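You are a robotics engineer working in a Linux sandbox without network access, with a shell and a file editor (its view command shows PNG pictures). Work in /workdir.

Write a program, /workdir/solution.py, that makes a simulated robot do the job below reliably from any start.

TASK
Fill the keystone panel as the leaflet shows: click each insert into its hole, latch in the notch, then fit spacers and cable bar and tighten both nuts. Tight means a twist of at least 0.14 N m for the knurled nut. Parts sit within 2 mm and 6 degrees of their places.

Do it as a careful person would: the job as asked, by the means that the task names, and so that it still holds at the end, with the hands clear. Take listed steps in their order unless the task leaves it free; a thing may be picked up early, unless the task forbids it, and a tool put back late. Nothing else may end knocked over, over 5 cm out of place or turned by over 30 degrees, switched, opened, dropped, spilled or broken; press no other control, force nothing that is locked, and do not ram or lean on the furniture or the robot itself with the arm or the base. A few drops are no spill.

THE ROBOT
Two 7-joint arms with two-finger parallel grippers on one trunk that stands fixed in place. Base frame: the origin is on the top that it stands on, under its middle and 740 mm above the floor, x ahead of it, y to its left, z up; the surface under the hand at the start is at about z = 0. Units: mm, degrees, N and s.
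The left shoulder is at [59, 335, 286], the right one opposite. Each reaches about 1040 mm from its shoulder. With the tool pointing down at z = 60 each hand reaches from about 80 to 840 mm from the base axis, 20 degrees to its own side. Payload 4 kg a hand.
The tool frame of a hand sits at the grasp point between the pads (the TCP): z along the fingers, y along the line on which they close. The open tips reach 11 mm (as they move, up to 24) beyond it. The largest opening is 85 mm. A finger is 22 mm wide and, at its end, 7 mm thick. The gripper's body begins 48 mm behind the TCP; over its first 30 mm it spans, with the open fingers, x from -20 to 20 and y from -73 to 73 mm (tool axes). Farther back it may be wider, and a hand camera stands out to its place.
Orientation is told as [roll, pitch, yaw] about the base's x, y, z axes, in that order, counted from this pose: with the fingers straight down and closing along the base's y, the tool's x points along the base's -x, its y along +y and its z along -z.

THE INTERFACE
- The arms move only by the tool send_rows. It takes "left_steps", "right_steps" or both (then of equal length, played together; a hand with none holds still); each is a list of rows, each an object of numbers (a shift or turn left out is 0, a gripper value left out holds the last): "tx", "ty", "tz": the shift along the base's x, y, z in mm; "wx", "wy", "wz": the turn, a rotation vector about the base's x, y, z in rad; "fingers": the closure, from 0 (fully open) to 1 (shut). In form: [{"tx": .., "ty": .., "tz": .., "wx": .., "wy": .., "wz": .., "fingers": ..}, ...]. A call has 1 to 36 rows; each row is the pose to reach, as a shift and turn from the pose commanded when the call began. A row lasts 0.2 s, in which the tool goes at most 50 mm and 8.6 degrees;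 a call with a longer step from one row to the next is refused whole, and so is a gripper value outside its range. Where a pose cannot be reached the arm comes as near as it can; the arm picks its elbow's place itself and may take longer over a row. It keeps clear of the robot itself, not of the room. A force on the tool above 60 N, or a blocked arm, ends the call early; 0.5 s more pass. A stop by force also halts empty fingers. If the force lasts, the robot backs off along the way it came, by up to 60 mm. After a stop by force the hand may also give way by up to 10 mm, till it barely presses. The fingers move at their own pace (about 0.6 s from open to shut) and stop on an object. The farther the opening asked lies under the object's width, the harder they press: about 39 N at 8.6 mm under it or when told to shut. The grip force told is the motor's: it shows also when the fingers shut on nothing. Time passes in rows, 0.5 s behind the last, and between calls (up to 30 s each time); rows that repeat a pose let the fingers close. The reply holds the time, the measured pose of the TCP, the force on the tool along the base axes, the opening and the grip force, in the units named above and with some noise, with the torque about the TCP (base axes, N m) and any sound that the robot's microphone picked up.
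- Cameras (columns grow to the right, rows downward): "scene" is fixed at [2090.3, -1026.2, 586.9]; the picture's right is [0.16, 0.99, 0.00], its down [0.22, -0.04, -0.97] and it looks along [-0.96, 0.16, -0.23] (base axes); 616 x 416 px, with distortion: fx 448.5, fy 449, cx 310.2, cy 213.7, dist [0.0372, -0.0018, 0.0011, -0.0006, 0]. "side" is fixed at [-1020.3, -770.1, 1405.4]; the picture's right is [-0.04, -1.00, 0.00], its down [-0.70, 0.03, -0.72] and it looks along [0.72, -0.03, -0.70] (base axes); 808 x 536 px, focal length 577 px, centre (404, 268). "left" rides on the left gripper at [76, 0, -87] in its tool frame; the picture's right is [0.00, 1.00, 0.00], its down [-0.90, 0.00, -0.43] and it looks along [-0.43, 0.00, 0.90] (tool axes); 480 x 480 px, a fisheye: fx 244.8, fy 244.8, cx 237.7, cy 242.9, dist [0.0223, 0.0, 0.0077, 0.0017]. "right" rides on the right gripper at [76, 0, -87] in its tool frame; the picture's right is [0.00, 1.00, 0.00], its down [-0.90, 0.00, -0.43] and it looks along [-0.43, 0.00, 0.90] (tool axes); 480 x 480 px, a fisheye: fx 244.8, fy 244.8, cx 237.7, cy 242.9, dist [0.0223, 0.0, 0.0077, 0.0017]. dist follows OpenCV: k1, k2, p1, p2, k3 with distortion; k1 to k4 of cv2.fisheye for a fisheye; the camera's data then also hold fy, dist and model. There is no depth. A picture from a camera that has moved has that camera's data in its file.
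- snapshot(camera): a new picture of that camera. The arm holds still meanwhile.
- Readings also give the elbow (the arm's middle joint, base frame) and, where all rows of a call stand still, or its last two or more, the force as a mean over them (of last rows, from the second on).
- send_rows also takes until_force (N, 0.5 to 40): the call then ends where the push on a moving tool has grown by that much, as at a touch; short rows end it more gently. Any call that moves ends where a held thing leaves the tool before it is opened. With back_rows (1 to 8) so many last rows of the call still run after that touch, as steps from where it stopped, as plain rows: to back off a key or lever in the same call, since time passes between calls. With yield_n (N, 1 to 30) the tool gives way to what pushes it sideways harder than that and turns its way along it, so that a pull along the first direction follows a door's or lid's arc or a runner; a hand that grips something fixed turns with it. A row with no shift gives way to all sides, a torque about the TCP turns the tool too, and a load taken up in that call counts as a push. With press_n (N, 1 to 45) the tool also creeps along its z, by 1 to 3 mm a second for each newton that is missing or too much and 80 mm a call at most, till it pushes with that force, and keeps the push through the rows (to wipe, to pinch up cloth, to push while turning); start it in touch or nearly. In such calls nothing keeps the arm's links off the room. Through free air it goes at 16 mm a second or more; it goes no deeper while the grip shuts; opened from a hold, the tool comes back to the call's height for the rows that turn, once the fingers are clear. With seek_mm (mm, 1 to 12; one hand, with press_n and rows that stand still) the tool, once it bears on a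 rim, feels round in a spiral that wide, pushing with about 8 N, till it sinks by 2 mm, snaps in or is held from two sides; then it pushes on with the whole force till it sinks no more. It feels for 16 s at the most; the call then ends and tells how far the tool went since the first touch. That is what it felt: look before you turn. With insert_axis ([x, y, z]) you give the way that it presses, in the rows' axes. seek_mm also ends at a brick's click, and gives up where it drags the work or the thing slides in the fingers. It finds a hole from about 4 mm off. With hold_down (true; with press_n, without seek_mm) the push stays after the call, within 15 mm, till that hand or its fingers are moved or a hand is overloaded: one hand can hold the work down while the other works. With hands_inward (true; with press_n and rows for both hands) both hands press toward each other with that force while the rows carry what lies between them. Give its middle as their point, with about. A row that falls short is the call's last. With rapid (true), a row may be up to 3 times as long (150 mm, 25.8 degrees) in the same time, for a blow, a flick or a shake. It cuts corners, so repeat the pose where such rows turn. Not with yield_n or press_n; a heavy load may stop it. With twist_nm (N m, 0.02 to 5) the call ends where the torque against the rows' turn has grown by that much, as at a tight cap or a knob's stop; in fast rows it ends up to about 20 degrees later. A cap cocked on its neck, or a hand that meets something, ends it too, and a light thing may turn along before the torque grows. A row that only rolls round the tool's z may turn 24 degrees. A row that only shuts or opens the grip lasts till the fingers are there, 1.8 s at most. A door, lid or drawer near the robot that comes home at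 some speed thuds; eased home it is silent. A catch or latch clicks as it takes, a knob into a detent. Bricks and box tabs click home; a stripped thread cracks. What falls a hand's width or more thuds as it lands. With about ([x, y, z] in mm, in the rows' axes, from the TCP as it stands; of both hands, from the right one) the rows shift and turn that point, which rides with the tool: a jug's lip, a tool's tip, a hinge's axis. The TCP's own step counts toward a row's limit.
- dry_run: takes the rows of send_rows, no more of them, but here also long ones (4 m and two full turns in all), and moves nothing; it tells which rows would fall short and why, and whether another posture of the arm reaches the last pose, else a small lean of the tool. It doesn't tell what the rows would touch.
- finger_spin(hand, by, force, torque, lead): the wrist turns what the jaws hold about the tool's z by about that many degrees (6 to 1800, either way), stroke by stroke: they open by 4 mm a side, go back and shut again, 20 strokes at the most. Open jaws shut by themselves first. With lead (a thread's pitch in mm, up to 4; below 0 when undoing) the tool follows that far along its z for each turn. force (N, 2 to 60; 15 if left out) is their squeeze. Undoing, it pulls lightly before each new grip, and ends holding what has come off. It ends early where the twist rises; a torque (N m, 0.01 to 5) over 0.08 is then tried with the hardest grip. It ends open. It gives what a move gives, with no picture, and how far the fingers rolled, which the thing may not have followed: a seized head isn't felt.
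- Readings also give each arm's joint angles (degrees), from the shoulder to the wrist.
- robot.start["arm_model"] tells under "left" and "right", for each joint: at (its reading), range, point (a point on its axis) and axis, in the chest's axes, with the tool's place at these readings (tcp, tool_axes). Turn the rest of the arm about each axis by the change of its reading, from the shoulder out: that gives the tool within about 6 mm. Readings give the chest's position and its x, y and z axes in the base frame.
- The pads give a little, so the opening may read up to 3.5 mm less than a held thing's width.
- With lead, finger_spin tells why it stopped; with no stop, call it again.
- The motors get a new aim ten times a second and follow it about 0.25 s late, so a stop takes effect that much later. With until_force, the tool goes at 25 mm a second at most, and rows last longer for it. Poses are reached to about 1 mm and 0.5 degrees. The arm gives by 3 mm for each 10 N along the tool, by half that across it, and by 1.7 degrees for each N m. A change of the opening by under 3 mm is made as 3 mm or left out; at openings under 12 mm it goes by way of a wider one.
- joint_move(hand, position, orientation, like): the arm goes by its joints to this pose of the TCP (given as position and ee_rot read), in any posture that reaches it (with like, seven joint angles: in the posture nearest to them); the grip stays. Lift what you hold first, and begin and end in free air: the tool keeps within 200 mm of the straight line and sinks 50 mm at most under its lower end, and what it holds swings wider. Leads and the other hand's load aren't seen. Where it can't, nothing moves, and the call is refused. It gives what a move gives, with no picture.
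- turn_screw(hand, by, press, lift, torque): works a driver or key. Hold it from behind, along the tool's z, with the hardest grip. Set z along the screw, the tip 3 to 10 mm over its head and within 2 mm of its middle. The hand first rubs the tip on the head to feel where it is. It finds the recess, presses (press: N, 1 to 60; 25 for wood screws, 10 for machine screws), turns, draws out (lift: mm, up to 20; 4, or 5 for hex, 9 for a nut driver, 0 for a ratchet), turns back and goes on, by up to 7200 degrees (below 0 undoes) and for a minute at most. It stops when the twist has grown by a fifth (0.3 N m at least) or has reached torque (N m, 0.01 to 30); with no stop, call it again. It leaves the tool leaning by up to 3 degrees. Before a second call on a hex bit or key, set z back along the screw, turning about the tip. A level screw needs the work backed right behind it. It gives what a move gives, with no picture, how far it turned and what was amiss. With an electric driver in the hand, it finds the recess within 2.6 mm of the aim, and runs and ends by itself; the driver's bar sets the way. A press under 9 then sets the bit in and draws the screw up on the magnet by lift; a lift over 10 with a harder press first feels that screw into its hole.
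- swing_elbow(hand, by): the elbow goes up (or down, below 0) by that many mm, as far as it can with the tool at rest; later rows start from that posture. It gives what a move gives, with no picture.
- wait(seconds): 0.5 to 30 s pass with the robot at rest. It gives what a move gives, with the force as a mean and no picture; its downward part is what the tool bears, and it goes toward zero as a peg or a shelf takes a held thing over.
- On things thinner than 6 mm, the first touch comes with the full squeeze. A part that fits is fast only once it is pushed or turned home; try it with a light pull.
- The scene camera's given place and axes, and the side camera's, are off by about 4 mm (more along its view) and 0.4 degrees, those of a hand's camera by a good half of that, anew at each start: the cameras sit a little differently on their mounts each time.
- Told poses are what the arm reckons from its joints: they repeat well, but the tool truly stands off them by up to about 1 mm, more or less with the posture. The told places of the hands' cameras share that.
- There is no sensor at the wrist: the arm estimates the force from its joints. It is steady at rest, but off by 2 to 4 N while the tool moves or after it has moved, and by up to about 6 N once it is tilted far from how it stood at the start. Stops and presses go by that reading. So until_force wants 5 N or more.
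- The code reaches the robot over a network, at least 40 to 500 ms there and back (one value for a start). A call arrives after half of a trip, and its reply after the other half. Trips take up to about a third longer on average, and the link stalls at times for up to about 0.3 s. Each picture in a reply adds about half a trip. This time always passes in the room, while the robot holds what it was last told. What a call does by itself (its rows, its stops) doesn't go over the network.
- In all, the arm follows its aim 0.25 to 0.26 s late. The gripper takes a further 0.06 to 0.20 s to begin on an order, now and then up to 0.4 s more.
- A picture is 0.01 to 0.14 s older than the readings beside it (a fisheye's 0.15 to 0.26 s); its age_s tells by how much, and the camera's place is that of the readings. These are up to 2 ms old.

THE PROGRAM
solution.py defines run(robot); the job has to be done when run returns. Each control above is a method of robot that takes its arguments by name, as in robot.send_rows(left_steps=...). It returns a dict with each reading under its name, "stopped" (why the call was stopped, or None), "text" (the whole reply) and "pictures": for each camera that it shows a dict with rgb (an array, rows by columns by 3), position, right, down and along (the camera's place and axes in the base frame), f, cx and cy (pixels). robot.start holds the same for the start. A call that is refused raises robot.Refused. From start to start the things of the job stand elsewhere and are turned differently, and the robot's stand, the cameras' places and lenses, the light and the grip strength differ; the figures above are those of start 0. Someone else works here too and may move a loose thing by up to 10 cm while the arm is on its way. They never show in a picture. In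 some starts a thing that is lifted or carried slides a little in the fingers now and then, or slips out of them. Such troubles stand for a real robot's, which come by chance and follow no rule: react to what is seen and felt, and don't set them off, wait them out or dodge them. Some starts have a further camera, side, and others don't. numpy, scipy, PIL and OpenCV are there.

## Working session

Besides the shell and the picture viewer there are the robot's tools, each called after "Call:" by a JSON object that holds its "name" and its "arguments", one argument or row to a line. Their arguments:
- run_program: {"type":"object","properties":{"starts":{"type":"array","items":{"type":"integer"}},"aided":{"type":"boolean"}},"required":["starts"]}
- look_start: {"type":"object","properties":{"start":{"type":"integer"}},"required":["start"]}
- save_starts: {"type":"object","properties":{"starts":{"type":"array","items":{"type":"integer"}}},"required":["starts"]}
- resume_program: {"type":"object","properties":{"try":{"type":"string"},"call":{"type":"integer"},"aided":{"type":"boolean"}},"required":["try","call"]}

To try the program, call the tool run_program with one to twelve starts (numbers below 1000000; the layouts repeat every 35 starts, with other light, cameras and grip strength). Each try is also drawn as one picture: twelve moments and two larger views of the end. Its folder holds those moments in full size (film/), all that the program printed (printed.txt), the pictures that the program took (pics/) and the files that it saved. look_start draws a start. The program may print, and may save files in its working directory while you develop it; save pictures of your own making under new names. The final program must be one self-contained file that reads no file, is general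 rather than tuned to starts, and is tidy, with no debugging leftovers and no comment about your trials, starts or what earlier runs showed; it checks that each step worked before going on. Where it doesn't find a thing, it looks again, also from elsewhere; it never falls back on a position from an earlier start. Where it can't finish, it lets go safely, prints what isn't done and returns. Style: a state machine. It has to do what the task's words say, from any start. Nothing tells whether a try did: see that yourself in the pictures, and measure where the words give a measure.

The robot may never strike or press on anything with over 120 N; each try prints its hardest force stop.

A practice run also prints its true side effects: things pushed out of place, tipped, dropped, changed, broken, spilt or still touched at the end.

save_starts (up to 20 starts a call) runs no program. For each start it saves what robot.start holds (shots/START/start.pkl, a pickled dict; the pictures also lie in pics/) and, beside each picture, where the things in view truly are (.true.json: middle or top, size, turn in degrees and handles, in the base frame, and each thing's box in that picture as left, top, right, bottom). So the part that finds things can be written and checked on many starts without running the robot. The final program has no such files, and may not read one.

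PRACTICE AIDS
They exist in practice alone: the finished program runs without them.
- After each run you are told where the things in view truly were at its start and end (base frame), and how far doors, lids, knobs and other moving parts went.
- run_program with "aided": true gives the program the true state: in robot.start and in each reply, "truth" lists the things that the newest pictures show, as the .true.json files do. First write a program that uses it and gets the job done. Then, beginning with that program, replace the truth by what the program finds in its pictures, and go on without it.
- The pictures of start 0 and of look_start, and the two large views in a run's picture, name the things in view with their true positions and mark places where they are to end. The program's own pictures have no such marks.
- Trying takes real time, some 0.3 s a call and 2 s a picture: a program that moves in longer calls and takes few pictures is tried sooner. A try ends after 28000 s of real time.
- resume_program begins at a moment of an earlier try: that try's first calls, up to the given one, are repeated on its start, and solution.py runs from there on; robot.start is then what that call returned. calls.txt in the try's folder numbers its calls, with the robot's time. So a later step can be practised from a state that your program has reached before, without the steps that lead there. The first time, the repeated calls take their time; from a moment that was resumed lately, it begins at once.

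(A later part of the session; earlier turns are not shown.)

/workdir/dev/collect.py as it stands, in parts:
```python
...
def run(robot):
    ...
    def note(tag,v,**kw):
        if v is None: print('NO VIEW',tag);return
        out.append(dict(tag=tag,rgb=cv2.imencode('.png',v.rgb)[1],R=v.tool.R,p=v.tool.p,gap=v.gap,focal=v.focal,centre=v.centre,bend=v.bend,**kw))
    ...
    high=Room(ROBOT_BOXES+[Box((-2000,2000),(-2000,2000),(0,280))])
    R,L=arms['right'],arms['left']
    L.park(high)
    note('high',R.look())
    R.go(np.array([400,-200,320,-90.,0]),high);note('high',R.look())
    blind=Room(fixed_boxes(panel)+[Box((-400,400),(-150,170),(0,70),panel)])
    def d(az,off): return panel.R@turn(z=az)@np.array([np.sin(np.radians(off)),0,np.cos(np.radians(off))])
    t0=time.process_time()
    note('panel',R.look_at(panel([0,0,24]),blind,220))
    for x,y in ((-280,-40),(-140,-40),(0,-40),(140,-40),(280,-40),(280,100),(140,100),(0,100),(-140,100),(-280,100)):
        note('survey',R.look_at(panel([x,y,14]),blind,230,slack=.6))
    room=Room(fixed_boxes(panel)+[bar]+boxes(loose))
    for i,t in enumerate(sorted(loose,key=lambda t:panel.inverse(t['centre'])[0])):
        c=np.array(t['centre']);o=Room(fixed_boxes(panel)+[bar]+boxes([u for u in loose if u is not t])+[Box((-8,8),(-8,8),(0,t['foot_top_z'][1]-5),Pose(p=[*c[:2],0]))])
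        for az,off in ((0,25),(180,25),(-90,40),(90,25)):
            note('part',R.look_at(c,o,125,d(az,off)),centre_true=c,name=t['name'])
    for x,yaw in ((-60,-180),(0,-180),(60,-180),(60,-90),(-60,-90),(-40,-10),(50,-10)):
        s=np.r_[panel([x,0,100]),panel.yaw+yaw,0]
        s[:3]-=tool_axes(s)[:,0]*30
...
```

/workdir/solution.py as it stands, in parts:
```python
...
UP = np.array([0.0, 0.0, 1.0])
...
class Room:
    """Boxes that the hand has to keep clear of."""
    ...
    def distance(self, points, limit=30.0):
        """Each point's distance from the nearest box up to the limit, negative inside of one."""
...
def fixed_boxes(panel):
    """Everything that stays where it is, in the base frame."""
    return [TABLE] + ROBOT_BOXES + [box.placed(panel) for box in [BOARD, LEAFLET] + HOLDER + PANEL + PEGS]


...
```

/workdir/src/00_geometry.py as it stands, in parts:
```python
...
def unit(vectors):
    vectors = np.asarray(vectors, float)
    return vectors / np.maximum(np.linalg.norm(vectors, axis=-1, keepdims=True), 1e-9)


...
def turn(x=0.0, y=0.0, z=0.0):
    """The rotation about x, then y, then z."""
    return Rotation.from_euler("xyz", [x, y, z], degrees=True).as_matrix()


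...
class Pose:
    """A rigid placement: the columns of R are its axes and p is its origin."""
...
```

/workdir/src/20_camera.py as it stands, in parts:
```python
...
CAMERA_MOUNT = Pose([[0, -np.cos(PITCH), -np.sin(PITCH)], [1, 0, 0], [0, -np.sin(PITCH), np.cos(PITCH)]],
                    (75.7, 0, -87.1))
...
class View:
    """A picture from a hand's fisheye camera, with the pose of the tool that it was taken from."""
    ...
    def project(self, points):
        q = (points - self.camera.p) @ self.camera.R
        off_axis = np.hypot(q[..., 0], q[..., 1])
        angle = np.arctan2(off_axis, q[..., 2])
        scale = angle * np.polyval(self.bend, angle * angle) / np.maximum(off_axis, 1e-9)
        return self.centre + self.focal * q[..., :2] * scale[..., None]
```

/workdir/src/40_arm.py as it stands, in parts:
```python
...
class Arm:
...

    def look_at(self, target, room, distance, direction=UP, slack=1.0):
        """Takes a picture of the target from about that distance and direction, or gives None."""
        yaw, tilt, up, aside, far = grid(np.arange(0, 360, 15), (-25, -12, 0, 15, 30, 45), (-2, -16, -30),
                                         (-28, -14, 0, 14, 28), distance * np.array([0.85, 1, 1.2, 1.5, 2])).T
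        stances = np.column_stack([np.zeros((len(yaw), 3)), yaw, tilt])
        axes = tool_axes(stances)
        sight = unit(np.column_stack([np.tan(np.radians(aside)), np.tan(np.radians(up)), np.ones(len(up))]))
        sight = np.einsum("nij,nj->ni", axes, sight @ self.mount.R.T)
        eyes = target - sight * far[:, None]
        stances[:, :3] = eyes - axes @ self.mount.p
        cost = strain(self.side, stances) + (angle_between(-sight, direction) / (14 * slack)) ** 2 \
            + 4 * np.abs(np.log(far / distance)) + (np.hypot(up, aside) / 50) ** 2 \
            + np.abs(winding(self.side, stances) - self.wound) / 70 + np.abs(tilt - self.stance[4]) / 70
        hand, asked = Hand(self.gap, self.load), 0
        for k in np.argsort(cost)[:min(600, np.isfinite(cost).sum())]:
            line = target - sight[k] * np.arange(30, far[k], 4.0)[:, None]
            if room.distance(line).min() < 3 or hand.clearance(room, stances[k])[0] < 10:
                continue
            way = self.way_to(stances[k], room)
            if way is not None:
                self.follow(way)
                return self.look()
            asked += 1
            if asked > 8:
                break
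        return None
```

Call:
{"name": "run_program", "arguments": {
  "starts": [42,49],
  "aided": true
}}

```text
start 42: the program ran to its end; ended at 161 s after 167 calls; force stops 0; side effects: none; picture: runs/014_start42/film.png
truly, at the start (base frame, mm): bar spacer middle [449.0, -10.0, 34.0], turned -110.0 degrees; bar spacer middle [719.0, -13.0, 20.0], turned 96.0 degrees; cable bar middle [370.0, 36.0, 26.0], turned 0.0 degrees; panel jack middle [213.0, -162.0, 9.0], turned 135.0 degrees; panel jack middle [124.0, 47.0, 23.0], turned 130.0 degrees; panel jack middle [230.0, -26.0, 31.0], turned 12.0 degrees; coax coupler middle [398.0, -26.0, 31.0], turned -5.0 degrees; panel jack middle [438.0, -173.0, 9.0], turned -28.0 degrees; panel jack middle [197.0, 24.0, 23.0], turned -169.0 degrees; panel jack middle [484.0, -16.0, 23.0], turned 0.0 degrees; blanking insert middle [63.0, -12.0, 11.0], turned 150.0 degrees; knurled nut middle [714.0, -75.0, 8.0], turned -70.0 degrees; knurled nut middle [641.0, 5.0, 22.0], turned -153.0 degrees; keystone panel leaflet middle [370.0, 170.0, 133.0], turned 0.0 degrees; keystone panel middle [370.0, -100.0, 41.0], turned 0.0 degrees; panel work board middle [370.0, -38.0, 14.0], turned 0.0 degrees
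truly, at the end (base frame, mm): bar spacer middle [449.0, -10.0, 34.0], turned -110.0 degrees; bar spacer middle [719.0, -13.0, 20.0], turned 96.0 degrees; cable bar middle [370.0, 36.0, 26.0], turned 0.0 degrees; panel jack middle [213.0, -162.0, 9.0], turned 135.0 degrees; panel jack middle [124.0, 47.0, 23.0], turned 130.0 degrees; panel jack middle [230.0, -26.0, 31.0], turned 12.0 degrees; coax coupler middle [398.0, -26.0, 31.0], turned -5.0 degrees; panel jack middle [438.0, -173.0, 9.0], turned -28.0 degrees; panel jack middle [197.0, 24.0, 23.0], turned -169.0 degrees; panel jack middle [484.0, -16.0, 23.0], turned 0.0 degrees; blanking insert middle [63.0, -12.0, 11.0], turned 150.0 degrees; knurled nut middle [714.0, -75.0, 8.0], turned -70.0 degrees; knurled nut middle [641.0, 5.0, 22.0], turned -153.0 degrees; keystone panel middle [370.0, -100.0, 41.0], turned 0.0 degrees; panel work board middle [370.0, -38.0, 14.0], turned 0.0 degrees; keystone panel leaflet middle [370.0, 170.0, 133.0], turned 0.0 degrees
NO VIEW panel
NO VIEW survey
NO VIEW survey
NO VIEW survey
NO VIEW survey
NO VIEW survey
NO VIEW survey
NO VIEW survey
NO VIEW survey
NO VIEW survey
NO VIEW survey
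NO VIEW part
NO VIEW part
NO VIEW part
cpu 3.37908814 54

start 49: the program ran to its end; ended at 148 s after 147 calls; force stops 0; side effects: none; picture: runs/014_start49/film.png
truly, at the start (base frame, mm): bar spacer middle [261.0, -466.0, 20.0], turned 107.0 degrees; bar spacer middle [395.0, -517.0, 34.0], turned 134.0 degrees; cable bar middle [322.0, -201.0, 26.0], turned -45.0 degrees; panel jack middle [375.0, -550.0, 9.0], turned -25.0 degrees; panel jack middle [-16.0, -145.0, 9.0], turned 65.0 degrees; panel jack middle [179.0, -146.0, 31.0], turned -33.0 degrees; coax coupler middle [298.0, -265.0, 31.0], turned -50.0 degrees; panel jack middle [179.0, -45.0, 23.0], turned -104.0 degrees; panel jack middle [348.0, -510.0, 9.0], turned 165.0 degrees; panel jack middle [124.0, -279.0, 9.0], turned 120.0 degrees; blanking insert middle [216.0, -89.0, 23.0], turned -142.0 degrees; knurled nut middle [495.0, -457.0, 8.0], turned -52.0 degrees; knurled nut middle [333.0, -299.0, 22.0], turned 160.0 degrees; keystone panel leaflet middle [412.0, -79.0, 133.0], turned -44.0 degrees; keystone panel middle [226.0, -297.0, 41.0], turned -45.0 degrees; panel work board middle [270.0, -253.0, 14.0], turned -45.0 degrees
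truly, at the end (base frame, mm): bar spacer middle [261.0, -466.0, 20.0], turned 107.0 degrees; bar spacer middle [395.0, -517.0, 34.0], turned 134.0 degrees; cable bar middle [322.0, -201.0, 26.0], turned -45.0 degrees; panel jack middle [375.0, -550.0, 9.0], turned -25.0 degrees; panel jack middle [-16.0, -145.0, 9.0], turned 65.0 degrees; panel jack middle [179.0, -146.0, 31.0], turned -33.0 degrees; coax coupler middle [298.0, -265.0, 31.0], turned -50.0 degrees; panel jack middle [179.0, -45.0, 23.0], turned -104.0 degrees; panel jack middle [348.0, -510.0, 9.0], turned 165.0 degrees; panel jack middle [124.0, -279.0, 9.0], turned 120.0 degrees; blanking insert middle [216.0, -89.0, 23.0], turned -142.0 degrees; knurled nut middle [495.0, -457.0, 8.0], turned -52.0 degrees; knurled nut middle [333.0, -299.0, 22.0], turned 160.0 degrees; panel work board middle [270.0, -253.0, 14.0], turned -45.0 degrees; keystone panel middle [226.0, -297.0, 41.0], turned -45.0 degrees; packing tool board middle [495.0, -495.0, -178.0], turned -45.0 degrees
NO VIEW panel
NO VIEW survey
NO VIEW survey
NO VIEW survey
NO VIEW survey
NO VIEW survey
NO VIEW survey
NO VIEW survey
NO VIEW survey
NO VIEW survey
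NO VIEW survey
NO VIEW part
NO VIEW part
NO VIEW part
cpu 5.787382891 47
```

```bash
cd /workdir; python3 - <<'EOF'
s=open('src/40_arm.py').read()
s=s.replace("direction=UP, slack=1.0):","direction=UP, slack=1.0, screens=None):")
s=s.replace("if room.distance(line).min() < 3","if (screens or room).distance(line).min() < 3")
open('src/40_arm.py','w').write(s)
s=open('dev/collect.py').read()
s=s.replace("blind,220))","blind,220,screens=Room(fixed_boxes(panel))))").replace("slack=.6))","slack=.6,screens=Room(fixed_boxes(panel))))")
s=s.replace("print('NO VIEW',tag)","print('NO VIEW',tag,kw.get('centre_true'),end=';')")
open('dev/collect.py','w').write(s)
EOF
cat src/00* src/10* src/20* src/40* dev/collect.py > solution.py
```

```text
(no output)
```

Call:
{"name": "run_program", "arguments": {
  "starts": [74,76,77,80,84,86,90,92,94,95,100,104],
  "aided": true
}}

```text
start 74: the program ran to its end; ended at 300 s after 552 calls; force stops 0; side effects: none; picture: runs/015_start74/film.png
truly, at the start (base frame, mm): bar spacer middle [551.0, -200.0, 20.0], turned 29.0 degrees; bar spacer middle [606.0, -159.0, 6.0], turned -177.0 degrees; cable bar middle [420.0, 36.0, 26.0], turned 0.0 degrees; panel jack middle [760.0, -58.0, 9.0], turned 19.0 degrees; panel jack middle [260.0, 42.0, 23.0], turned 16.0 degrees; panel jack middle [280.0, -26.0, 31.0], turned 12.0 degrees; coax coupler middle [448.0, -26.0, 31.0], turned -5.0 degrees; panel jack middle [143.0, -89.0, 23.0], turned 80.0 degrees; panel jack middle [630.0, 10.0, 23.0], turned 92.0 degrees; panel jack middle [197.0, -149.0, 17.0], turned -90.0 degrees; blanking insert middle [179.0, -197.0, 9.0], turned -49.0 degrees; knurled nut middle [699.0, -188.0, 8.0], turned -169.0 degrees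; knurled nut middle [770.0, -19.0, 8.0], turned -61.0 degrees; keystone panel leaflet middle [391.0, 197.0, 133.0], turned 5.0 degrees; panel work board middle [420.0, -38.0, 14.0], turned 0.0 degrees; keystone panel middle [420.0, -100.0, 41.0], turned 0.0 degrees
truly, at the end (base frame, mm): bar spacer middle [551.0, -200.0, 20.0], turned 29.0 degrees; bar spacer middle [606.0, -159.0, 6.0], turned -177.0 degrees; cable bar middle [420.0, 36.0, 26.0], turned 0.0 degrees; panel jack middle [760.0, -58.0, 9.0], turned 19.0 degrees; panel jack middle [260.0, 42.0, 23.0], turned 16.0 degrees; panel jack middle [280.0, -26.0, 31.0], turned 12.0 degrees; coax coupler middle [448.0, -26.0, 31.0], turned -5.0 degrees; panel jack middle [143.0, -89.0, 23.0], turned 80.0 degrees; panel jack middle [630.0, 10.0, 23.0], turned 92.0 degrees; panel jack middle [197.0, -149.0, 17.0], turned -90.0 degrees; blanking insert middle [179.0, -197.0, 9.0], turned -49.0 degrees; knurled nut middle [699.0, -188.0, 8.0], turned -169.0 degrees; knurled nut middle [770.0, -19.0, 8.0], turned -61.0 degrees; keystone panel middle [420.0, -100.0, 41.0], turned 0.0 degrees; panel work board middle [420.0, -38.0, 14.0], turned 0.0 degrees; keystone panel leaflet middle [391.0, 197.0, 133.0], turned 5.0 degrees
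NO VIEW part [143. -89.  23.];NO VIEW part [143. -89.  23.];NO VIEW part [260.  42.  23.];NO VIEW part [260.  42.  23.];NO VIEW part [448. -26.  31.];NO VIEW part [630.  10.  23.];NO VIEW part [630.  10.  23.];NO VIEW part [770. -19.   8.];NO VIEW part [770. -19.   8.];cpu 6.0386079950000005 59

start 76: the program ran to its end; ended at 180 s after 208 calls; force stops 0; side effects: none; picture: runs/015_start76/film.png
truly, at the start (base frame, mm): bar spacer middle [623.0, 50.0, 34.0], turned -95.0 degrees; bar spacer middle [738.0, 53.0, 34.0], turned -135.0 degrees; cable bar middle [470.0, 36.0, 26.0], turned 0.0 degrees; panel jack middle [413.0, -210.0, 9.0], turned -16.0 degrees; panel jack middle [188.0, -36.0, 23.0], turned 177.0 degrees; panel jack middle [330.0, -26.0, 31.0], turned 12.0 degrees; coax coupler middle [498.0, -26.0, 31.0], turned -5.0 degrees; panel jack middle [127.0, -111.0, 9.0], turned 35.0 degrees; panel jack middle [714.0, -7.0, 23.0], turned -141.0 degrees; panel jack middle [675.0, -1.0, 23.0], turned -114.0 degrees; blanking insert middle [549.0, -1.0, 23.0], turned 90.0 degrees; knurled nut middle [646.0, -163.0, 8.0], turned 168.0 degrees; knurled nut middle [700.0, -148.0, 9.0], turned -151.0 degrees; keystone panel leaflet middle [432.0, 177.0, 133.0], turned -1.0 degrees; panel work board middle [470.0, -38.0, 14.0], turned 0.0 degrees; keystone panel middle [470.0, -100.0, 41.0], turned 0.0 degrees
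truly, at the end (base frame, mm): bar spacer middle [623.0, 50.0, 34.0], turned -95.0 degrees; bar spacer middle [738.0, 53.0, 34.0], turned -135.0 degrees; cable bar middle [470.0, 36.0, 26.0], turned 0.0 degrees; panel jack middle [413.0, -210.0, 9.0], turned -16.0 degrees; panel jack middle [188.0, -36.0, 23.0], turned 177.0 degrees; panel jack middle [330.0, -26.0, 31.0], turned 12.0 degrees; coax coupler middle [498.0, -26.0, 31.0], turned -5.0 degrees; panel jack middle [127.0, -111.0, 9.0], turned 35.0 degrees; panel jack middle [714.0, -7.0, 23.0], turned -141.0 degrees; panel jack middle [675.0, -1.0, 23.0], turned -114.0 degrees; blanking insert middle [549.0, -1.0, 23.0], turned 90.0 degrees; knurled nut middle [646.0, -163.0, 8.0], turned 168.0 degrees; knurled nut middle [700.0, -148.0, 9.0], turned -151.0 degrees; keystone panel middle [470.0, -100.0, 41.0], turned 0.0 degrees; panel work board middle [470.0, -38.0, 14.0], turned 0.0 degrees; keystone panel leaflet middle [432.0, 177.0, 133.0], turned -1.0 degrees
cpu 3.012266035 68

start 77: the program ran to its end; ended at 180 s after 200 calls; force stops 0; side effects: none; picture: runs/015_start77/film.png
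truly, at the start (base frame, mm): bar spacer middle [449.0, -10.0, 34.0], turned -110.0 degrees; bar spacer middle [719.0, -13.0, 20.0], turned 96.0 degrees; cable bar middle [370.0, 36.0, 26.0], turned 0.0 degrees; panel jack middle [213.0, -162.0, 9.0], turned 135.0 degrees; panel jack middle [124.0, 47.0, 23.0], turned 130.0 degrees; panel jack middle [230.0, -26.0, 31.0], turned 12.0 degrees; coax coupler middle [398.0, -26.0, 31.0], turned -5.0 degrees; panel jack middle [438.0, -173.0, 9.0], turned -28.0 degrees; panel jack middle [197.0, 24.0, 23.0], turned -169.0 degrees; panel jack middle [484.0, -16.0, 23.0], turned 0.0 degrees; blanking insert middle [63.0, -12.0, 11.0], turned 150.0 degrees; knurled nut middle [714.0, -75.0, 8.0], turned -70.0 degrees; knurled nut middle [641.0, 5.0, 22.0], turned -153.0 degrees; keystone panel leaflet middle [370.0, 170.0, 133.0], turned 0.0 degrees; keystone panel middle [370.0, -100.0, 41.0], turned 0.0 degrees; panel work board middle [370.0, -38.0, 14.0], turned 0.0 degrees
truly, at the end (base frame, mm): bar spacer middle [449.0, -10.0, 34.0], turned -110.0 degrees; bar spacer middle [719.0, -13.0, 20.0], turned 96.0 degrees; cable bar middle [370.0, 36.0, 26.0], turned 0.0 degrees; panel jack middle [213.0, -162.0, 9.0], turned 135.0 degrees; panel jack middle [124.0, 47.0, 23.0], turned 130.0 degrees; panel jack middle [230.0, -26.0, 31.0], turned 12.0 degrees; coax coupler middle [398.0, -26.0, 31.0], turned -5.0 degrees; panel jack middle [438.0, -173.0, 9.0], turned -28.0 degrees; panel jack middle [197.0, 24.0, 23.0], turned -169.0 degrees; panel jack middle [484.0, -16.0, 23.0], turned 0.0 degrees; blanking insert middle [63.0, -12.0, 11.0], turned 150.0 degrees; knurled nut middle [714.0, -75.0, 8.0], turned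 -70.0 degrees; knurled nut middle [641.0, 5.0, 22.0], turned -153.0 degrees; keystone panel middle [370.0, -100.0, 41.0], turned 0.0 degrees; panel work board middle [370.0, -38.0, 14.0], turned 0.0 degrees; keystone panel leaflet middle [370.0, 170.0, 133.0], turned 0.0 degrees
NO VIEW part [ 63. -12.  11.];NO VIEW part [ 63. -12.  11.];NO VIEW part [ 63. -12.  11.];cpu 3.039607113 65

start 80: the program ran to its end; ended at 163 s after 208 calls; force stops 0; side effects: none; picture: runs/015_start80/film.png
truly, at the start (base frame, mm): bar spacer middle [715.0, -168.0, 20.0], turned 151.0 degrees; bar spacer middle [647.0, -192.0, 20.0], turned -7.0 degrees; cable bar middle [470.0, 36.0, 26.0], turned 0.0 degrees; panel jack middle [295.0, 23.0, 23.0], turned -152.0 degrees; panel jack middle [231.0, -184.0, 9.0], turned -73.0 degrees; panel jack middle [330.0, -26.0, 31.0], turned 12.0 degrees; coax coupler middle [498.0, -26.0, 31.0], turned -5.0 degrees; panel jack middle [335.0, -166.0, 9.0], turned 154.0 degrees; panel jack middle [806.0, -42.0, 9.0], turned 39.0 degrees; panel jack middle [225.0, -47.0, 23.0], turned 10.0 degrees; blanking insert middle [183.0, -155.0, 9.0], turned -100.0 degrees; knurled nut middle [798.0, 18.0, 8.0], turned 170.0 degrees; knurled nut middle [646.0, 38.0, 22.0], turned 23.0 degrees; keystone panel leaflet middle [478.0, 182.0, 133.0], turned 2.0 degrees; keystone panel middle [470.0, -100.0, 41.0], turned 0.0 degrees; panel work board middle [470.0, -38.0, 14.0], turned 0.0 degrees
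truly, at the end (base frame, mm): bar spacer middle [715.0, -168.0, 20.0], turned 151.0 degrees; bar spacer middle [647.0, -192.0, 20.0], turned -7.0 degrees; cable bar middle [470.0, 36.0, 26.0], turned 0.0 degrees; panel jack middle [295.0, 23.0, 23.0], turned -152.0 degrees; panel jack middle [231.0, -184.0, 9.0], turned -73.0 degrees; panel jack middle [330.0, -26.0, 31.0], turned 12.0 degrees; coax coupler middle [498.0, -26.0, 31.0], turned -5.0 degrees; panel jack middle [335.0, -166.0, 9.0], turned 154.0 degrees; panel jack middle [806.0, -42.0, 9.0], turned 39.0 degrees; panel jack middle [225.0, -47.0, 23.0], turned 10.0 degrees; blanking insert middle [183.0, -155.0, 9.0], turned -100.0 degrees; knurled nut middle [798.0, 18.0, 8.0], turned 170.0 degrees; knurled nut middle [646.0, 38.0, 22.0], turned 23.0 degrees; keystone panel middle [470.0, -100.0, 41.0], turned 0.0 degrees; panel work board middle [470.0, -38.0, 14.0], turned 0.0 degrees; keystone panel leaflet middle [478.0, 182.0, 133.0], turned 2.0 degrees
truly, parts that move: brown shipping carton front bottom flap turns from 90 (shut) to 0 (open) degrees: 0 at the start, 0 to 0 on the way, 0 at the end
cpu 3.021970816 68

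start 84: the program ran to its end; ended at 181 s after 179 calls; force stops 0; side effects: none; picture: runs/015_start84/film.png
truly, at the start (base frame, mm): bar spacer middle [261.0, -466.0, 20.0], turned 107.0 degrees; bar spacer middle [395.0, -517.0, 34.0], turned 134.0 degrees; cable bar middle [322.0, -201.0, 26.0], turned -45.0 degrees; panel jack middle [375.0, -550.0, 9.0], turned -25.0 degrees; panel jack middle [-16.0, -145.0, 9.0], turned 65.0 degrees; panel jack middle [179.0, -146.0, 31.0], turned -33.0 degrees; coax coupler middle [298.0, -265.0, 31.0], turned -50.0 degrees; panel jack middle [179.0, -45.0, 23.0], turned -104.0 degrees; panel jack middle [348.0, -510.0, 9.0], turned 165.0 degrees; panel jack middle [124.0, -279.0, 9.0], turned 120.0 degrees; blanking insert middle [216.0, -89.0, 23.0], turned -142.0 degrees; knurled nut middle [495.0, -457.0, 8.0], turned -52.0 degrees; knurled nut middle [333.0, -299.0, 22.0], turned 160.0 degrees; keystone panel leaflet middle [412.0, -79.0, 133.0], turned -44.0 degrees; keystone panel middle [226.0, -297.0, 41.0], turned -45.0 degrees; panel work board middle [270.0, -253.0, 14.0], turned -45.0 degrees
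truly, at the end (base frame, mm): bar spacer middle [261.0, -466.0, 20.0], turned 107.0 degrees; bar spacer middle [395.0, -517.0, 34.0], turned 134.0 degrees; cable bar middle [322.0, -201.0, 26.0], turned -45.0 degrees; panel jack middle [375.0, -550.0, 9.0], turned -25.0 degrees; panel jack middle [-16.0, -145.0, 9.0], turned 65.0 degrees; panel jack middle [179.0, -146.0, 31.0], turned -33.0 degrees; coax coupler middle [298.0, -265.0, 31.0], turned -50.0 degrees; panel jack middle [179.0, -45.0, 23.0], turned -104.0 degrees; panel jack middle [348.0, -510.0, 9.0], turned 165.0 degrees; panel jack middle [124.0, -279.0, 9.0], turned 120.0 degrees; blanking insert middle [216.0, -89.0, 23.0], turned -142.0 degrees; knurled nut middle [495.0, -457.0, 8.0], turned -52.0 degrees; knurled nut middle [333.0, -299.0, 22.0], turned 160.0 degrees; panel work board middle [270.0, -253.0, 14.0], turned -45.0 degrees; keystone panel middle [226.0, -297.0, 41.0], turned -45.0 degrees; packing tool board middle [495.0, -495.0, -178.0], turned -45.0 degrees
NO VIEW part [ -16. -145.    9.];NO VIEW part [179. -45.  23.];NO VIEW part [179. -45.  23.];cpu 5.315018268999999 58

start 86: the program ran to its end; ended at 177 s after 209 calls; force stops 0; side effects: none; picture: runs/015_start86/film.png
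truly, at the start (base frame, mm): bar spacer middle [396.0, -6.0, 34.0], turned -133.0 degrees; bar spacer middle [595.0, -193.0, 20.0], turned 78.0 degrees; cable bar middle [470.0, 36.0, 26.0], turned 0.0 degrees; panel jack middle [715.0, -50.0, 23.0], turned -7.0 degrees; panel jack middle [170.0, -158.0, 9.0], turned -149.0 degrees; panel jack middle [330.0, -26.0, 31.0], turned 12.0 degrees; coax coupler middle [498.0, -26.0, 31.0], turned -5.0 degrees; panel jack middle [553.0, -165.0, 9.0], turned -35.0 degrees; panel jack middle [414.0, -50.0, 23.0], turned 150.0 degrees; panel jack middle [274.0, 42.0, 23.0], turned -86.0 degrees; blanking insert middle [423.0, -160.0, 9.0], turned -5.0 degrees; knurled nut middle [652.0, -153.0, 10.0], turned -20.0 degrees; knurled nut middle [787.0, -31.0, 8.0], turned -18.0 degrees; keystone panel leaflet middle [440.0, 188.0, 133.0], turned -1.0 degrees; panel work board middle [470.0, -38.0, 14.0], turned 0.0 degrees; keystone panel middle [470.0, -100.0, 41.0], turned 0.0 degrees
truly, at the end (base frame, mm): bar spacer middle [396.0, -6.0, 34.0], turned -133.0 degrees; bar spacer middle [595.0, -193.0, 20.0], turned 78.0 degrees; cable bar middle [470.0, 36.0, 26.0], turned 0.0 degrees; panel jack middle [715.0, -50.0, 23.0], turned -7.0 degrees; panel jack middle [170.0, -158.0, 9.0], turned -149.0 degrees; panel jack middle [330.0, -26.0, 31.0], turned 12.0 degrees; coax coupler middle [498.0, -26.0, 31.0], turned -5.0 degrees; panel jack middle [553.0, -165.0, 9.0], turned -35.0 degrees; panel jack middle [414.0, -50.0, 23.0], turned 150.0 degrees; panel jack middle [274.0, 42.0, 23.0], turned -86.0 degrees; blanking insert middle [423.0, -160.0, 9.0], turned -5.0 degrees; knurled nut middle [652.0, -153.0,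 10.0], turned -20.0 degrees; knurled nut middle [787.0, -31.0, 8.0], turned -18.0 degrees; keystone panel middle [470.0, -100.0, 41.0], turned 0.0 degrees; panel work board middle [470.0, -38.0, 14.0], turned 0.0 degrees; keystone panel leaflet middle [440.0, 188.0, 133.0], turned -1.0 degrees
cpu 2.9689554940000003 68

start 90: the program ran to its end; ended at 223 s after 209 calls; force stops 0; side effects: none; picture: runs/015_start90/film.png
truly, at the start (base frame, mm): bar spacer middle [600.0, -182.0, 20.0], turned 77.0 degrees; bar spacer middle [757.0, -98.0, 34.0], turned 56.0 degrees; cable bar middle [470.0, 36.0, 26.0], turned 0.0 degrees; panel jack middle [426.0, -209.0, 9.0], turned -144.0 degrees; panel jack middle [154.0, -28.0, 9.0], turned -130.0 degrees; panel jack middle [330.0, -26.0, 31.0], turned 12.0 degrees; coax coupler middle [498.0, -26.0, 31.0], turned -5.0 degrees; panel jack middle [129.0, -98.0, 9.0], turned 141.0 degrees; panel jack middle [315.0, -92.0, 23.0], turned -57.0 degrees; panel jack middle [703.0, 36.0, 23.0], turned -42.0 degrees; blanking insert middle [204.0, -62.0, 23.0], turned 40.0 degrees; knurled nut middle [815.0, -81.0, 8.0], turned -108.0 degrees; knurled nut middle [678.0, -150.0, 8.0], turned 142.0 degrees; keystone panel leaflet middle [471.0, 189.0, 133.0], turned 3.0 degrees; panel work board middle [470.0, -38.0, 14.0], turned 0.0 degrees; keystone panel middle [470.0, -100.0, 41.0], turned 0.0 degrees
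truly, at the end (base frame, mm): bar spacer middle [600.0, -182.0, 20.0], turned 77.0 degrees; bar spacer middle [757.0, -98.0, 34.0], turned 56.0 degrees; cable bar middle [470.0, 36.0, 26.0], turned 0.0 degrees; panel jack middle [426.0, -209.0, 9.0], turned -144.0 degrees; panel jack middle [154.0, -28.0, 9.0], turned -130.0 degrees; panel jack middle [330.0, -26.0, 31.0], turned 12.0 degrees; coax coupler middle [498.0, -26.0, 31.0], turned -5.0 degrees; panel jack middle [129.0, -98.0, 9.0], turned 141.0 degrees; panel jack middle [315.0, -92.0, 23.0], turned -57.0 degrees; panel jack middle [703.0, 36.0, 23.0], turned -42.0 degrees; blanking insert middle [204.0, -62.0, 23.0], turned 40.0 degrees; knurled nut middle [815.0, -81.0, 8.0], turned -108.0 degrees; knurled nut middle [678.0, -150.0, 8.0], turned 142.0 degrees; keystone panel middle [470.0, -100.0, 41.0], turned 0.0 degrees; panel work board middle [470.0, -38.0, 14.0], turned 0.0 degrees; keystone panel leaflet middle [471.0, 189.0, 133.0], turned 3.0 degrees
cpu 2.946200785 68

start 92: the program ran to its end; ended at 194 s after 208 calls; force stops 0; side effects: none; picture: runs/015_start92/film.png
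truly, at the start (base frame, mm): bar spacer middle [594.0, -41.0, 34.0], turned -149.0 degrees; bar spacer middle [690.0, 11.0, 34.0], turned 175.0 degrees; cable bar middle [470.0, 36.0, 26.0], turned 0.0 degrees; panel jack middle [662.0, -155.0, 15.0], turned -100.0 degrees; panel jack middle [243.0, -123.0, 23.0], turned 150.0 degrees; panel jack middle [330.0, -26.0, 31.0], turned 12.0 degrees; coax coupler middle [498.0, -26.0, 31.0], turned -5.0 degrees; panel jack middle [137.0, -95.0, 9.0], turned 24.0 degrees; panel jack middle [716.0, -127.0, 23.0], turned -47.0 degrees; panel jack middle [640.0, -18.0, 23.0], turned 117.0 degrees; blanking insert middle [204.0, -152.0, 9.0], turned 63.0 degrees; knurled nut middle [771.0, 24.0, 9.0], turned 93.0 degrees; knurled nut middle [753.0, -81.0, 22.0], turned 64.0 degrees; keystone panel leaflet middle [454.0, 195.0, 133.0], turned 4.0 degrees; panel work board middle [470.0, -38.0, 14.0], turned 0.0 degrees; keystone panel middle [470.0, -100.0, 41.0], turned 0.0 degrees
truly, at the end (base frame, mm): bar spacer middle [594.0, -41.0, 34.0], turned -149.0 degrees; bar spacer middle [690.0, 11.0, 34.0], turned 175.0 degrees; cable bar middle [470.0, 36.0, 26.0], turned 0.0 degrees; panel jack middle [662.0, -155.0, 15.0], turned -100.0 degrees; panel jack middle [243.0, -123.0, 23.0], turned 150.0 degrees; panel jack middle [330.0, -26.0, 31.0], turned 12.0 degrees; coax coupler middle [498.0, -26.0, 31.0], turned -5.0 degrees; panel jack middle [137.0, -95.0, 9.0], turned 24.0 degrees; panel jack middle [716.0, -127.0, 23.0], turned -47.0 degrees; panel jack middle [640.0, -18.0, 23.0], turned 117.0 degrees; blanking insert middle [204.0, -152.0, 9.0], turned 63.0 degrees; knurled nut middle [771.0, 24.0, 9.0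], turned 93.0 degrees; knurled nut middle [753.0, -81.0, 22.0], turned 64.0 degrees; keystone panel middle [470.0, -100.0, 41.0], turned 0.0 degrees; panel work board middle [470.0, -38.0, 14.0], turned 0.0 degrees; keystone panel leaflet middle [454.0, 195.0, 133.0], turned 4.0 degrees
cpu 3.040600603 68

start 94: the program ran to its end; ended at 197 s after 200 calls; force stops 0; side effects: none; picture: runs/015_start94/film.png
truly, at the start (base frame, mm): bar spacer middle [376.0, -570.0, 20.0], turned 57.0 degrees; bar spacer middle [433.0, -399.0, 34.0], turned -164.0 degrees; cable bar middle [393.0, -271.0, 26.0], turned -45.0 degrees; panel jack middle [513.0, -559.0, 23.0], turned -63.0 degrees; panel jack middle [39.0, -246.0, 9.0], turned -126.0 degrees; panel jack middle [250.0, -217.0, 31.0], turned -33.0 degrees; coax coupler middle [369.0, -335.0, 31.0], turned -50.0 degrees; panel jack middle [228.0, -118.0, 23.0], turned 159.0 degrees; panel jack middle [139.0, -213.0, 23.0], turned -71.0 degrees; panel jack middle [213.0, -176.0, 23.0], turned -176.0 degrees; blanking insert middle [312.0, -293.0, 23.0], turned 56.0 degrees; knurled nut middle [554.0, -601.0, 8.0], turned -103.0 degrees; knurled nut middle [557.0, -462.0, 22.0], turned -87.0 degrees; keystone panel leaflet middle [493.0, -149.0, 133.0], turned -50.0 degrees; keystone panel middle [297.0, -368.0, 41.0], turned -45.0 degrees; panel work board middle [341.0, -324.0, 14.0], turned -45.0 degrees
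truly, at the end (base frame, mm): bar spacer middle [376.0, -570.0, 20.0], turned 57.0 degrees; bar spacer middle [433.0, -399.0, 34.0], turned -164.0 degrees; cable bar middle [393.0, -271.0, 26.0], turned -45.0 degrees; panel jack middle [513.0, -559.0, 23.0], turned -63.0 degrees; panel jack middle [39.0, -246.0, 9.0], turned -126.0 degrees; panel jack middle [250.0, -217.0, 31.0], turned -33.0 degrees; coax coupler middle [369.0, -335.0, 31.0], turned -50.0 degrees; panel jack middle [168.0, -141.0, 23.0], turned 109.0 degrees; panel jack middle [139.0, -213.0, 23.0], turned -71.0 degrees; panel jack middle [213.0, -176.0, 23.0], turned -176.0 degrees; blanking insert middle [312.0, -293.0, 23.0], turned 56.0 degrees; knurled nut middle [554.0, -601.0, 8.0], turned -103.0 degrees; knurled nut middle [557.0, -462.0, 22.0], turned -87.0 degrees; keystone panel middle [297.0, -368.0, 41.0], turned -45.0 degrees; panel work board middle [341.0, -324.0, 14.0], turned -45.0 degrees; brown shipping carton back wall middle [343.0, -371.0, -174.0], turned to 178.0 degrees (shut 90.0, open 0.0)
truly, parts that move: brown shipping carton back bottom flap turns from 90 (shut) to 0 (open) degrees: 0 at the start, 0 to 0 on the way, 0 at the end; brown shipping carton left wall turns from 90 (shut) to 0 (open) degrees: 2 at the start, 2 to 2 on the way, 2 at the end; brown shipping carton left bottom flap turns from 90 (shut) to 0 (open) degrees: 0 at the start, 0 to 0 on the way, 0 at the end; brown shipping carton back wall turns from 90 (shut) to 0 (open) degrees: 178 at the start, 178 to 178 on the way, 178 at the end; brown shipping carton right bottom flap turns from 90 (shut) to 0 (open) degrees: -0 at the start, -0 to -0 on the way, -0 at the end
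NO VIEW part [ 139. -213.   23.];cpu 4.555880263000001 63

start 95: the program ran to its end; ended at 205 s after 193 calls; force stops 0; side effects: none; picture: runs/015_start95/film.png
truly, at the start (base frame, mm): bar spacer middle [400.0, -367.0, 34.0], turned -152.0 degrees; bar spacer middle [519.0, -523.0, 34.0], turned 133.0 degrees; cable bar middle [393.0, -271.0, 26.0], turned -45.0 degrees; panel jack middle [575.0, -440.0, 23.0], turned -36.0 degrees; panel jack middle [158.0, -111.0, 23.0], turned 21.0 degrees; panel jack middle [250.0, -217.0, 31.0], turned -33.0 degrees; coax coupler middle [369.0, -335.0, 31.0], turned -50.0 degrees; panel jack middle [150.0, -302.0, 17.0], turned -131.0 degrees; panel jack middle [544.0, -576.0, 10.0], turned -54.0 degrees; panel jack middle [54.0, -143.0, 9.0], turned 179.0 degrees; blanking insert middle [307.0, -296.0, 23.0], turned -61.0 degrees; knurled nut middle [523.0, -443.0, 22.0], turned 47.0 degrees; knurled nut middle [294.0, -518.0, 8.0], turned -66.0 degrees; keystone panel leaflet middle [488.0, -177.0, 133.0], turned -45.0 degrees; keystone panel middle [297.0, -368.0, 41.0], turned -45.0 degrees; panel work board middle [341.0, -324.0, 14.0], turned -45.0 degrees
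truly, at the end (base frame, mm): bar spacer middle [400.0, -367.0, 34.0], turned -152.0 degrees; bar spacer middle [519.0, -523.0, 34.0], turned 133.0 degrees; cable bar middle [393.0, -271.0, 26.0], turned -45.0 degrees; panel jack middle [575.0, -440.0, 23.0], turned -36.0 degrees; panel jack middle [158.0, -111.0, 23.0], turned 21.0 degrees; panel jack middle [250.0, -217.0, 31.0], turned -33.0 degrees; coax coupler middle [369.0, -335.0, 31.0], turned -50.0 degrees; panel jack middle [150.0, -302.0, 17.0], turned -131.0 degrees; panel jack middle [544.0, -576.0, 10.0], turned -54.0 degrees; panel jack middle [54.0, -143.0, 9.0], turned 179.0 degrees; blanking insert middle [307.0, -296.0, 23.0], turned -61.0 degrees; knurled nut middle [444.0, -412.0, 22.0], turned 54.0 degrees; knurled nut middle [294.0, -518.0, 8.0], turned -66.0 degrees; keystone panel middle [297.0, -368.0, 41.0], turned -45.0 degrees; panel work board middle [341.0, -324.0, 14.0], turned -45.0 degrees; keystone panel leaflet middle [488.0, -177.0, 133.0], turned -45.0 degrees
NO VIEW part [  54. -143.    9.];NO VIEW part [ 158. -111.   23.];NO VIEW part [ 158. -111.   23.];cpu 5.681858263 61

start 100: the program ran to its end; ended at 177 s after 189 calls; force stops 0; side effects: none; picture: runs/015_start100/film.png
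truly, at the start (base frame, mm): bar spacer middle [586.0, -395.0, 34.0], turned 102.0 degrees; bar spacer middle [350.0, -486.0, 20.0], turned -135.0 degrees; cable bar middle [393.0, -201.0, 26.0], turned -45.0 degrees; panel jack middle [308.0, -381.0, 9.0], turned -48.0 degrees; panel jack middle [42.0, -142.0, 9.0], turned -112.0 degrees; panel jack middle [250.0, -146.0, 31.0], turned -33.0 degrees; coax coupler middle [369.0, -265.0, 31.0], turned -50.0 degrees; panel jack middle [90.0, -186.0, 9.0], turned -82.0 degrees; panel jack middle [399.0, -509.0, 9.0], turned 166.0 degrees; panel jack middle [78.0, -81.0, 17.0], turned 75.0 degrees; blanking insert middle [154.0, -91.0, 23.0], turned -85.0 degrees; knurled nut middle [418.0, -455.0, 22.0], turned -141.0 degrees; knurled nut middle [317.0, -464.0, 8.0], turned -6.0 degrees; keystone panel leaflet middle [501.0, -101.0, 133.0], turned -43.0 degrees; keystone panel middle [297.0, -297.0, 41.0], turned -45.0 degrees; panel work board middle [341.0, -253.0, 14.0], turned -45.0 degrees
truly, at the end (base frame, mm): bar spacer middle [586.0, -395.0, 34.0], turned 102.0 degrees; bar spacer middle [350.0, -486.0, 20.0], turned -135.0 degrees; cable bar middle [393.0, -201.0, 26.0], turned -45.0 degrees; panel jack middle [308.0, -381.0, 9.0], turned -48.0 degrees; panel jack middle [42.0, -142.0, 9.0], turned -112.0 degrees; panel jack middle [250.0, -146.0, 31.0], turned -33.0 degrees; coax coupler middle [369.0, -265.0, 31.0], turned -50.0 degrees; panel jack middle [90.0, -186.0, 9.0], turned -82.0 degrees; panel jack middle [399.0, -509.0, 9.0], turned 166.0 degrees; panel jack middle [78.0, -81.0, 17.0], turned 75.0 degrees; blanking insert middle [169.0, -155.0, 23.0], turned -89.0 degrees; knurled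 nut middle [418.0, -455.0, 22.0], turned -141.0 degrees; knurled nut middle [317.0, -464.0, 8.0], turned -6.0 degrees; keystone panel middle [297.0, -297.0, 41.0], turned -45.0 degrees; panel work board middle [341.0, -253.0, 14.0], turned -45.0 degrees; keystone panel leaflet middle [501.0, -101.0, 133.0], turned -43.0 degrees
NO VIEW part [  42. -142.    9.];NO VIEW part [154. -91.  23.];NO VIEW part [154. -91.  23.];cpu 5.072912909999999 61

start 104: the program ran to its end; ended at 169 s after 209 calls; force stops 0; side effects: none; picture: runs/015_start104/film.png
truly, at the start (base frame, mm): bar spacer middle [631.0, 7.0, 34.0], turned -109.0 degrees; bar spacer middle [718.0, -190.0, 20.0], turned -83.0 degrees; cable bar middle [470.0, 36.0, 26.0], turned 0.0 degrees; panel jack middle [616.0, -210.0, 9.0], turned -23.0 degrees; panel jack middle [137.0, -95.0, 9.0], turned 62.0 degrees; panel jack middle [330.0, -26.0, 31.0], turned 12.0 degrees; coax coupler middle [498.0, -26.0, 31.0], turned -5.0 degrees; panel jack middle [197.0, -171.0, 9.0], turned 176.0 degrees; panel jack middle [667.0, -61.0, 23.0], turned 54.0 degrees; panel jack middle [537.0, -198.0, 9.0], turned -2.0 degrees; blanking insert middle [155.0, -55.0, 9.0], turned -105.0 degrees; knurled nut middle [774.0, -29.0, 8.0], turned 139.0 degrees; knurled nut middle [642.0, -147.0, 9.0], turned 149.0 degrees; keystone panel leaflet middle [431.0, 193.0, 133.0], turned 6.0 degrees; panel work board middle [470.0, -38.0, 14.0], turned 0.0 degrees; keystone panel middle [470.0, -100.0, 41.0], turned 0.0 degrees
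truly, at the end (base frame, mm): bar spacer middle [631.0, 7.0, 34.0], turned -109.0 degrees; bar spacer middle [718.0, -190.0, 20.0], turned -83.0 degrees; cable bar middle [470.0, 36.0, 26.0], turned 0.0 degrees; panel jack middle [616.0, -210.0, 9.0], turned -23.0 degrees; panel jack middle [137.0, -95.0, 9.0], turned 62.0 degrees; panel jack middle [330.0, -26.0, 31.0], turned 12.0 degrees; coax coupler middle [498.0, -26.0, 31.0], turned -5.0 degrees; panel jack middle [197.0, -171.0, 9.0], turned 176.0 degrees; panel jack middle [667.0, -61.0, 23.0], turned 54.0 degrees; panel jack middle [537.0, -198.0, 9.0], turned -2.0 degrees; blanking insert middle [155.0, -55.0, 9.0], turned -105.0 degrees; knurled nut middle [774.0, -29.0, 8.0], turned 139.0 degrees; knurled nut middle [642.0, -147.0, 9.0], turned 149.0 degrees; keystone panel middle [470.0, -100.0, 41.0], turned 0.0 degrees; panel work board middle [470.0, -38.0, 14.0], turned 0.0 degrees; brown shipping carton back bottom flap middle [505.0, -159.0, -174.0], turned to 0.0 degrees (shut 90.0, open 0.0)
truly, parts that move: brown shipping carton back bottom flap turns from 90 (shut) to 0 (open) degrees: 0 at the start, 0 to 0 on the way, 0 at the end; brown shipping carton left bottom flap turns from 90 (shut) to 0 (open) degrees: 0 at the start, 0 to 0 on the way, 0 at the end; brown shipping carton front bottom flap turns from 90 (shut) to 0 (open) degrees: 0 at the start, 0 to 0 on the way, 0 at the end; brown shipping carton right bottom flap turns from 90 (shut) to 0 (open) degrees: -0 at the start, -0 to -0 on the way, -0 at the end
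cpu 3.0161041550000003 68
```

```bash
cd /workdir
awk '{print $4}' runs/015_start74/calls.txt | uniq -c | awk '{printf "%s%s ", $1, substr($2,1,2)}' | cut -c1-1500; ls runs/015_start74 runs/015_start74/pics | head -20; ls -la runs/015_start74/data.pkl
```

```text
2sn 2se 1dr 1se 1sn 1dr 1se 1sn 1dr 1se 1sn 1dr 1se 1sn 1dr 1se 1sn 1dr 1se 1sn 1dr 1se 1sn 1dr 1se 1sn 1dr 1se 1sn 1dr 1se 1sn 1dr 1se 1sn 1dr 1se 1sn 4dr 1se 1sn 1dr 1se 1sn 28dr 1se 1sn 28dr 1se 1sn 1dr 1se 1sn 1dr 1se 1sn 4dr 1se 1sn 1dr 1se 1sn 22dr 1se 1sn 1dr 1se 1sn 7dr 1se 1sn 7dr 1se 1sn 46dr 1se 1sn 28dr 1se 1sn 7dr 1se 1sn 1dr 1se 1sn 22dr 1se 1sn 1dr 1se 1sn 1dr 1se 1sn 1dr 2se 1sn 28dr 1se 1sn 1dr 1se 1sn 1dr 1se 1sn 4dr 1se 1sn 1dr 1se 1sn 1dr 1se 1sn 1dr 1se 1sn 4dr 1se 1sn 28dr 1se 1sn 9dr 1se 1sn 34dr 1se 1sn 1dr 1se 1sn 1dr 1se 1sn 4dr 1se 1sn 21dr 1se 1sn 1dr 1se 1sn 1dr 1se 1sn 1dr 1se 1sn 28dr 1se 1sn 1dr 1se 1sn 28dr 1se 1sn 1dr 1se 1sn 1dr 1se 1sn 1dr 1se 1sn 1dr 1se 1sn 1dr 1se 1sn 1dr 1se 1sn 
runs/015_start74:
calls.txt
data.pkl
film
film.png
pics
printed.txt
solution.py

runs/015_start74/pics:
000_left.json
000_left.png
000_right.json
000_right.png
000_scene.json
000_scene.png
000_side.json
000_side.png
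001_scene.json
001_scene.png
-rw-r--r-- 1 agent agent 17960925 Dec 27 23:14 runs/015_start74/data.pkl
```

```bash
cd /workdir; cat > dev/load.py <<'EOF'
import pickle,glob,time,sys,os,numpy as np,cv2
def source(pat='0123'):
    return ''.join(open(f).read() for f in sorted(glob.glob('/workdir/src/*.py')) if os.path.basename(f)[0] in pat)
exec(compile(source('0123456789'),'solution','exec'))
def mkview(d,mount=CAMERA_MOUNT):
    pic=dict(rgb=cv2.imdecode(d['rgb'],1),f=d['focal'][0],fy=d['focal'][1],cx=d['centre'][0],cy=d['centre'][1],dist=d['bend'][:4][::-1])
    v=View(pic,Pose(d['R'],d['p']),mount,d['gap']);v.info=d;v.tag=d['tag'];return v
def load(run):
    D=pickle.load(open(run+'/data.pkl','rb'))
    pn=[t for t in D['things'] if t['name']=='keystone panel'][0]
    return [mkview(d) for d in D['views']],D['things'],Pose(turn(z=pn['yaw']),[*pn['centre'][:2],0])
RUNS=sorted(glob.glob('/workdir/runs/015_start*'),key=lambda s:int(s.split('start')[1]))
def sheet(ims,n,name='m'):
    h=max(i.shape[0] for i in ims);w=max(i.shape[1] for i in ims)
    ims=[np.pad(i if i.ndim==3 else np.dstack([i]*3),((0,h-i.shape[0]+2),(0,w-i.shape[1]+2),(0,0))) for i in ims]
    while len(ims)%n: ims.append(np.zeros_like(ims[0]))
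    cv2.imwrite(f'/workdir/pics/{name}.png',np.vstack([np.hstack(ims[i:i+n]) for i in range(0,len(ims),n)])[...,::-1].astype(np.uint8))
def label(im,t,c=(255,255,0),y=12):
    im=np.ascontiguousarray(im);cv2.putText(im,str(t),(2,y),0,.4,c,1,cv2.LINE_AA);return im
def crop(v,target,mm=70,n=140):
    a=unit(target-v.camera.p);r=unit(v.camera.R[:,0]-a*(v.camera.R[:,0]@a));d=np.cross(a,r)
    s=(np.arange(n)-n/2)*mm/n
    uv=v.project(target+s[None,:,None]*r+s[:,None,None]*d).astype(np.float32)
    return cv2.remap(v.rgb,uv[...,0],uv[...,1],cv2.INTER_CUBIC)
EOF
python3 - <<'EOF'
exec(open('/workdir/dev/load.py').read())
ims=[]
for r in RUNS:
    V,T,P=load(r)
    ims.append(label(cv2.resize([v for v in V if v.tag=='survey'][6].rgb[:330],None,fx=.75,fy=.75,interpolation=cv2.INTER_AREA),r[-3:]))
sheet(ims,4)
EOF
```

```text
(no output)
```

View /workdir/pics/m.png

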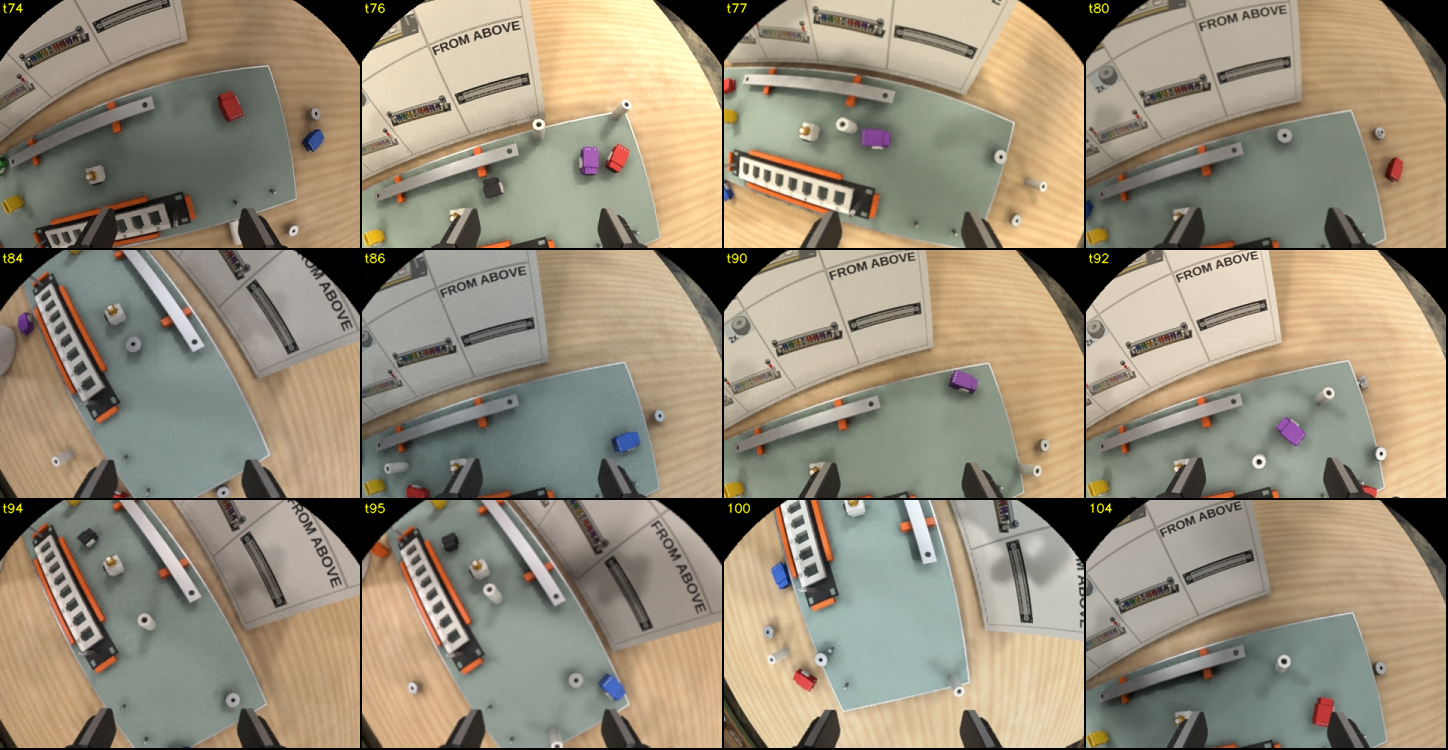

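```bash
cd /workdir; sed -n 40,56p runs/015_start74/calls.txt | tr '\n' ';'; cat > solution.py <<'EOF'
def run(robot):
    print({k:v for k,v in robot.start.items() if k.startswith('right')})
    print(robot.start['text'][:600])
EOF
```

```text
40 40.0 s snapshot;41 40.4 s dry_run;42 40.7 s dry_run;43 41.0 s dry_run;44 41.3 s dry_run;45 43.7 s send_rows;46 44.0 s snapshot;47 44.4 s dry_run;48 46.2 s send_rows;49 46.5 s snapshot;50 47.0 s dry_run;51 47.3 s dry_run;52 47.5 s dry_run;53 47.8 s dry_run;54 48.1 s dry_run;55 48.4 s dry_run;56 48.7 s dry_run;
```

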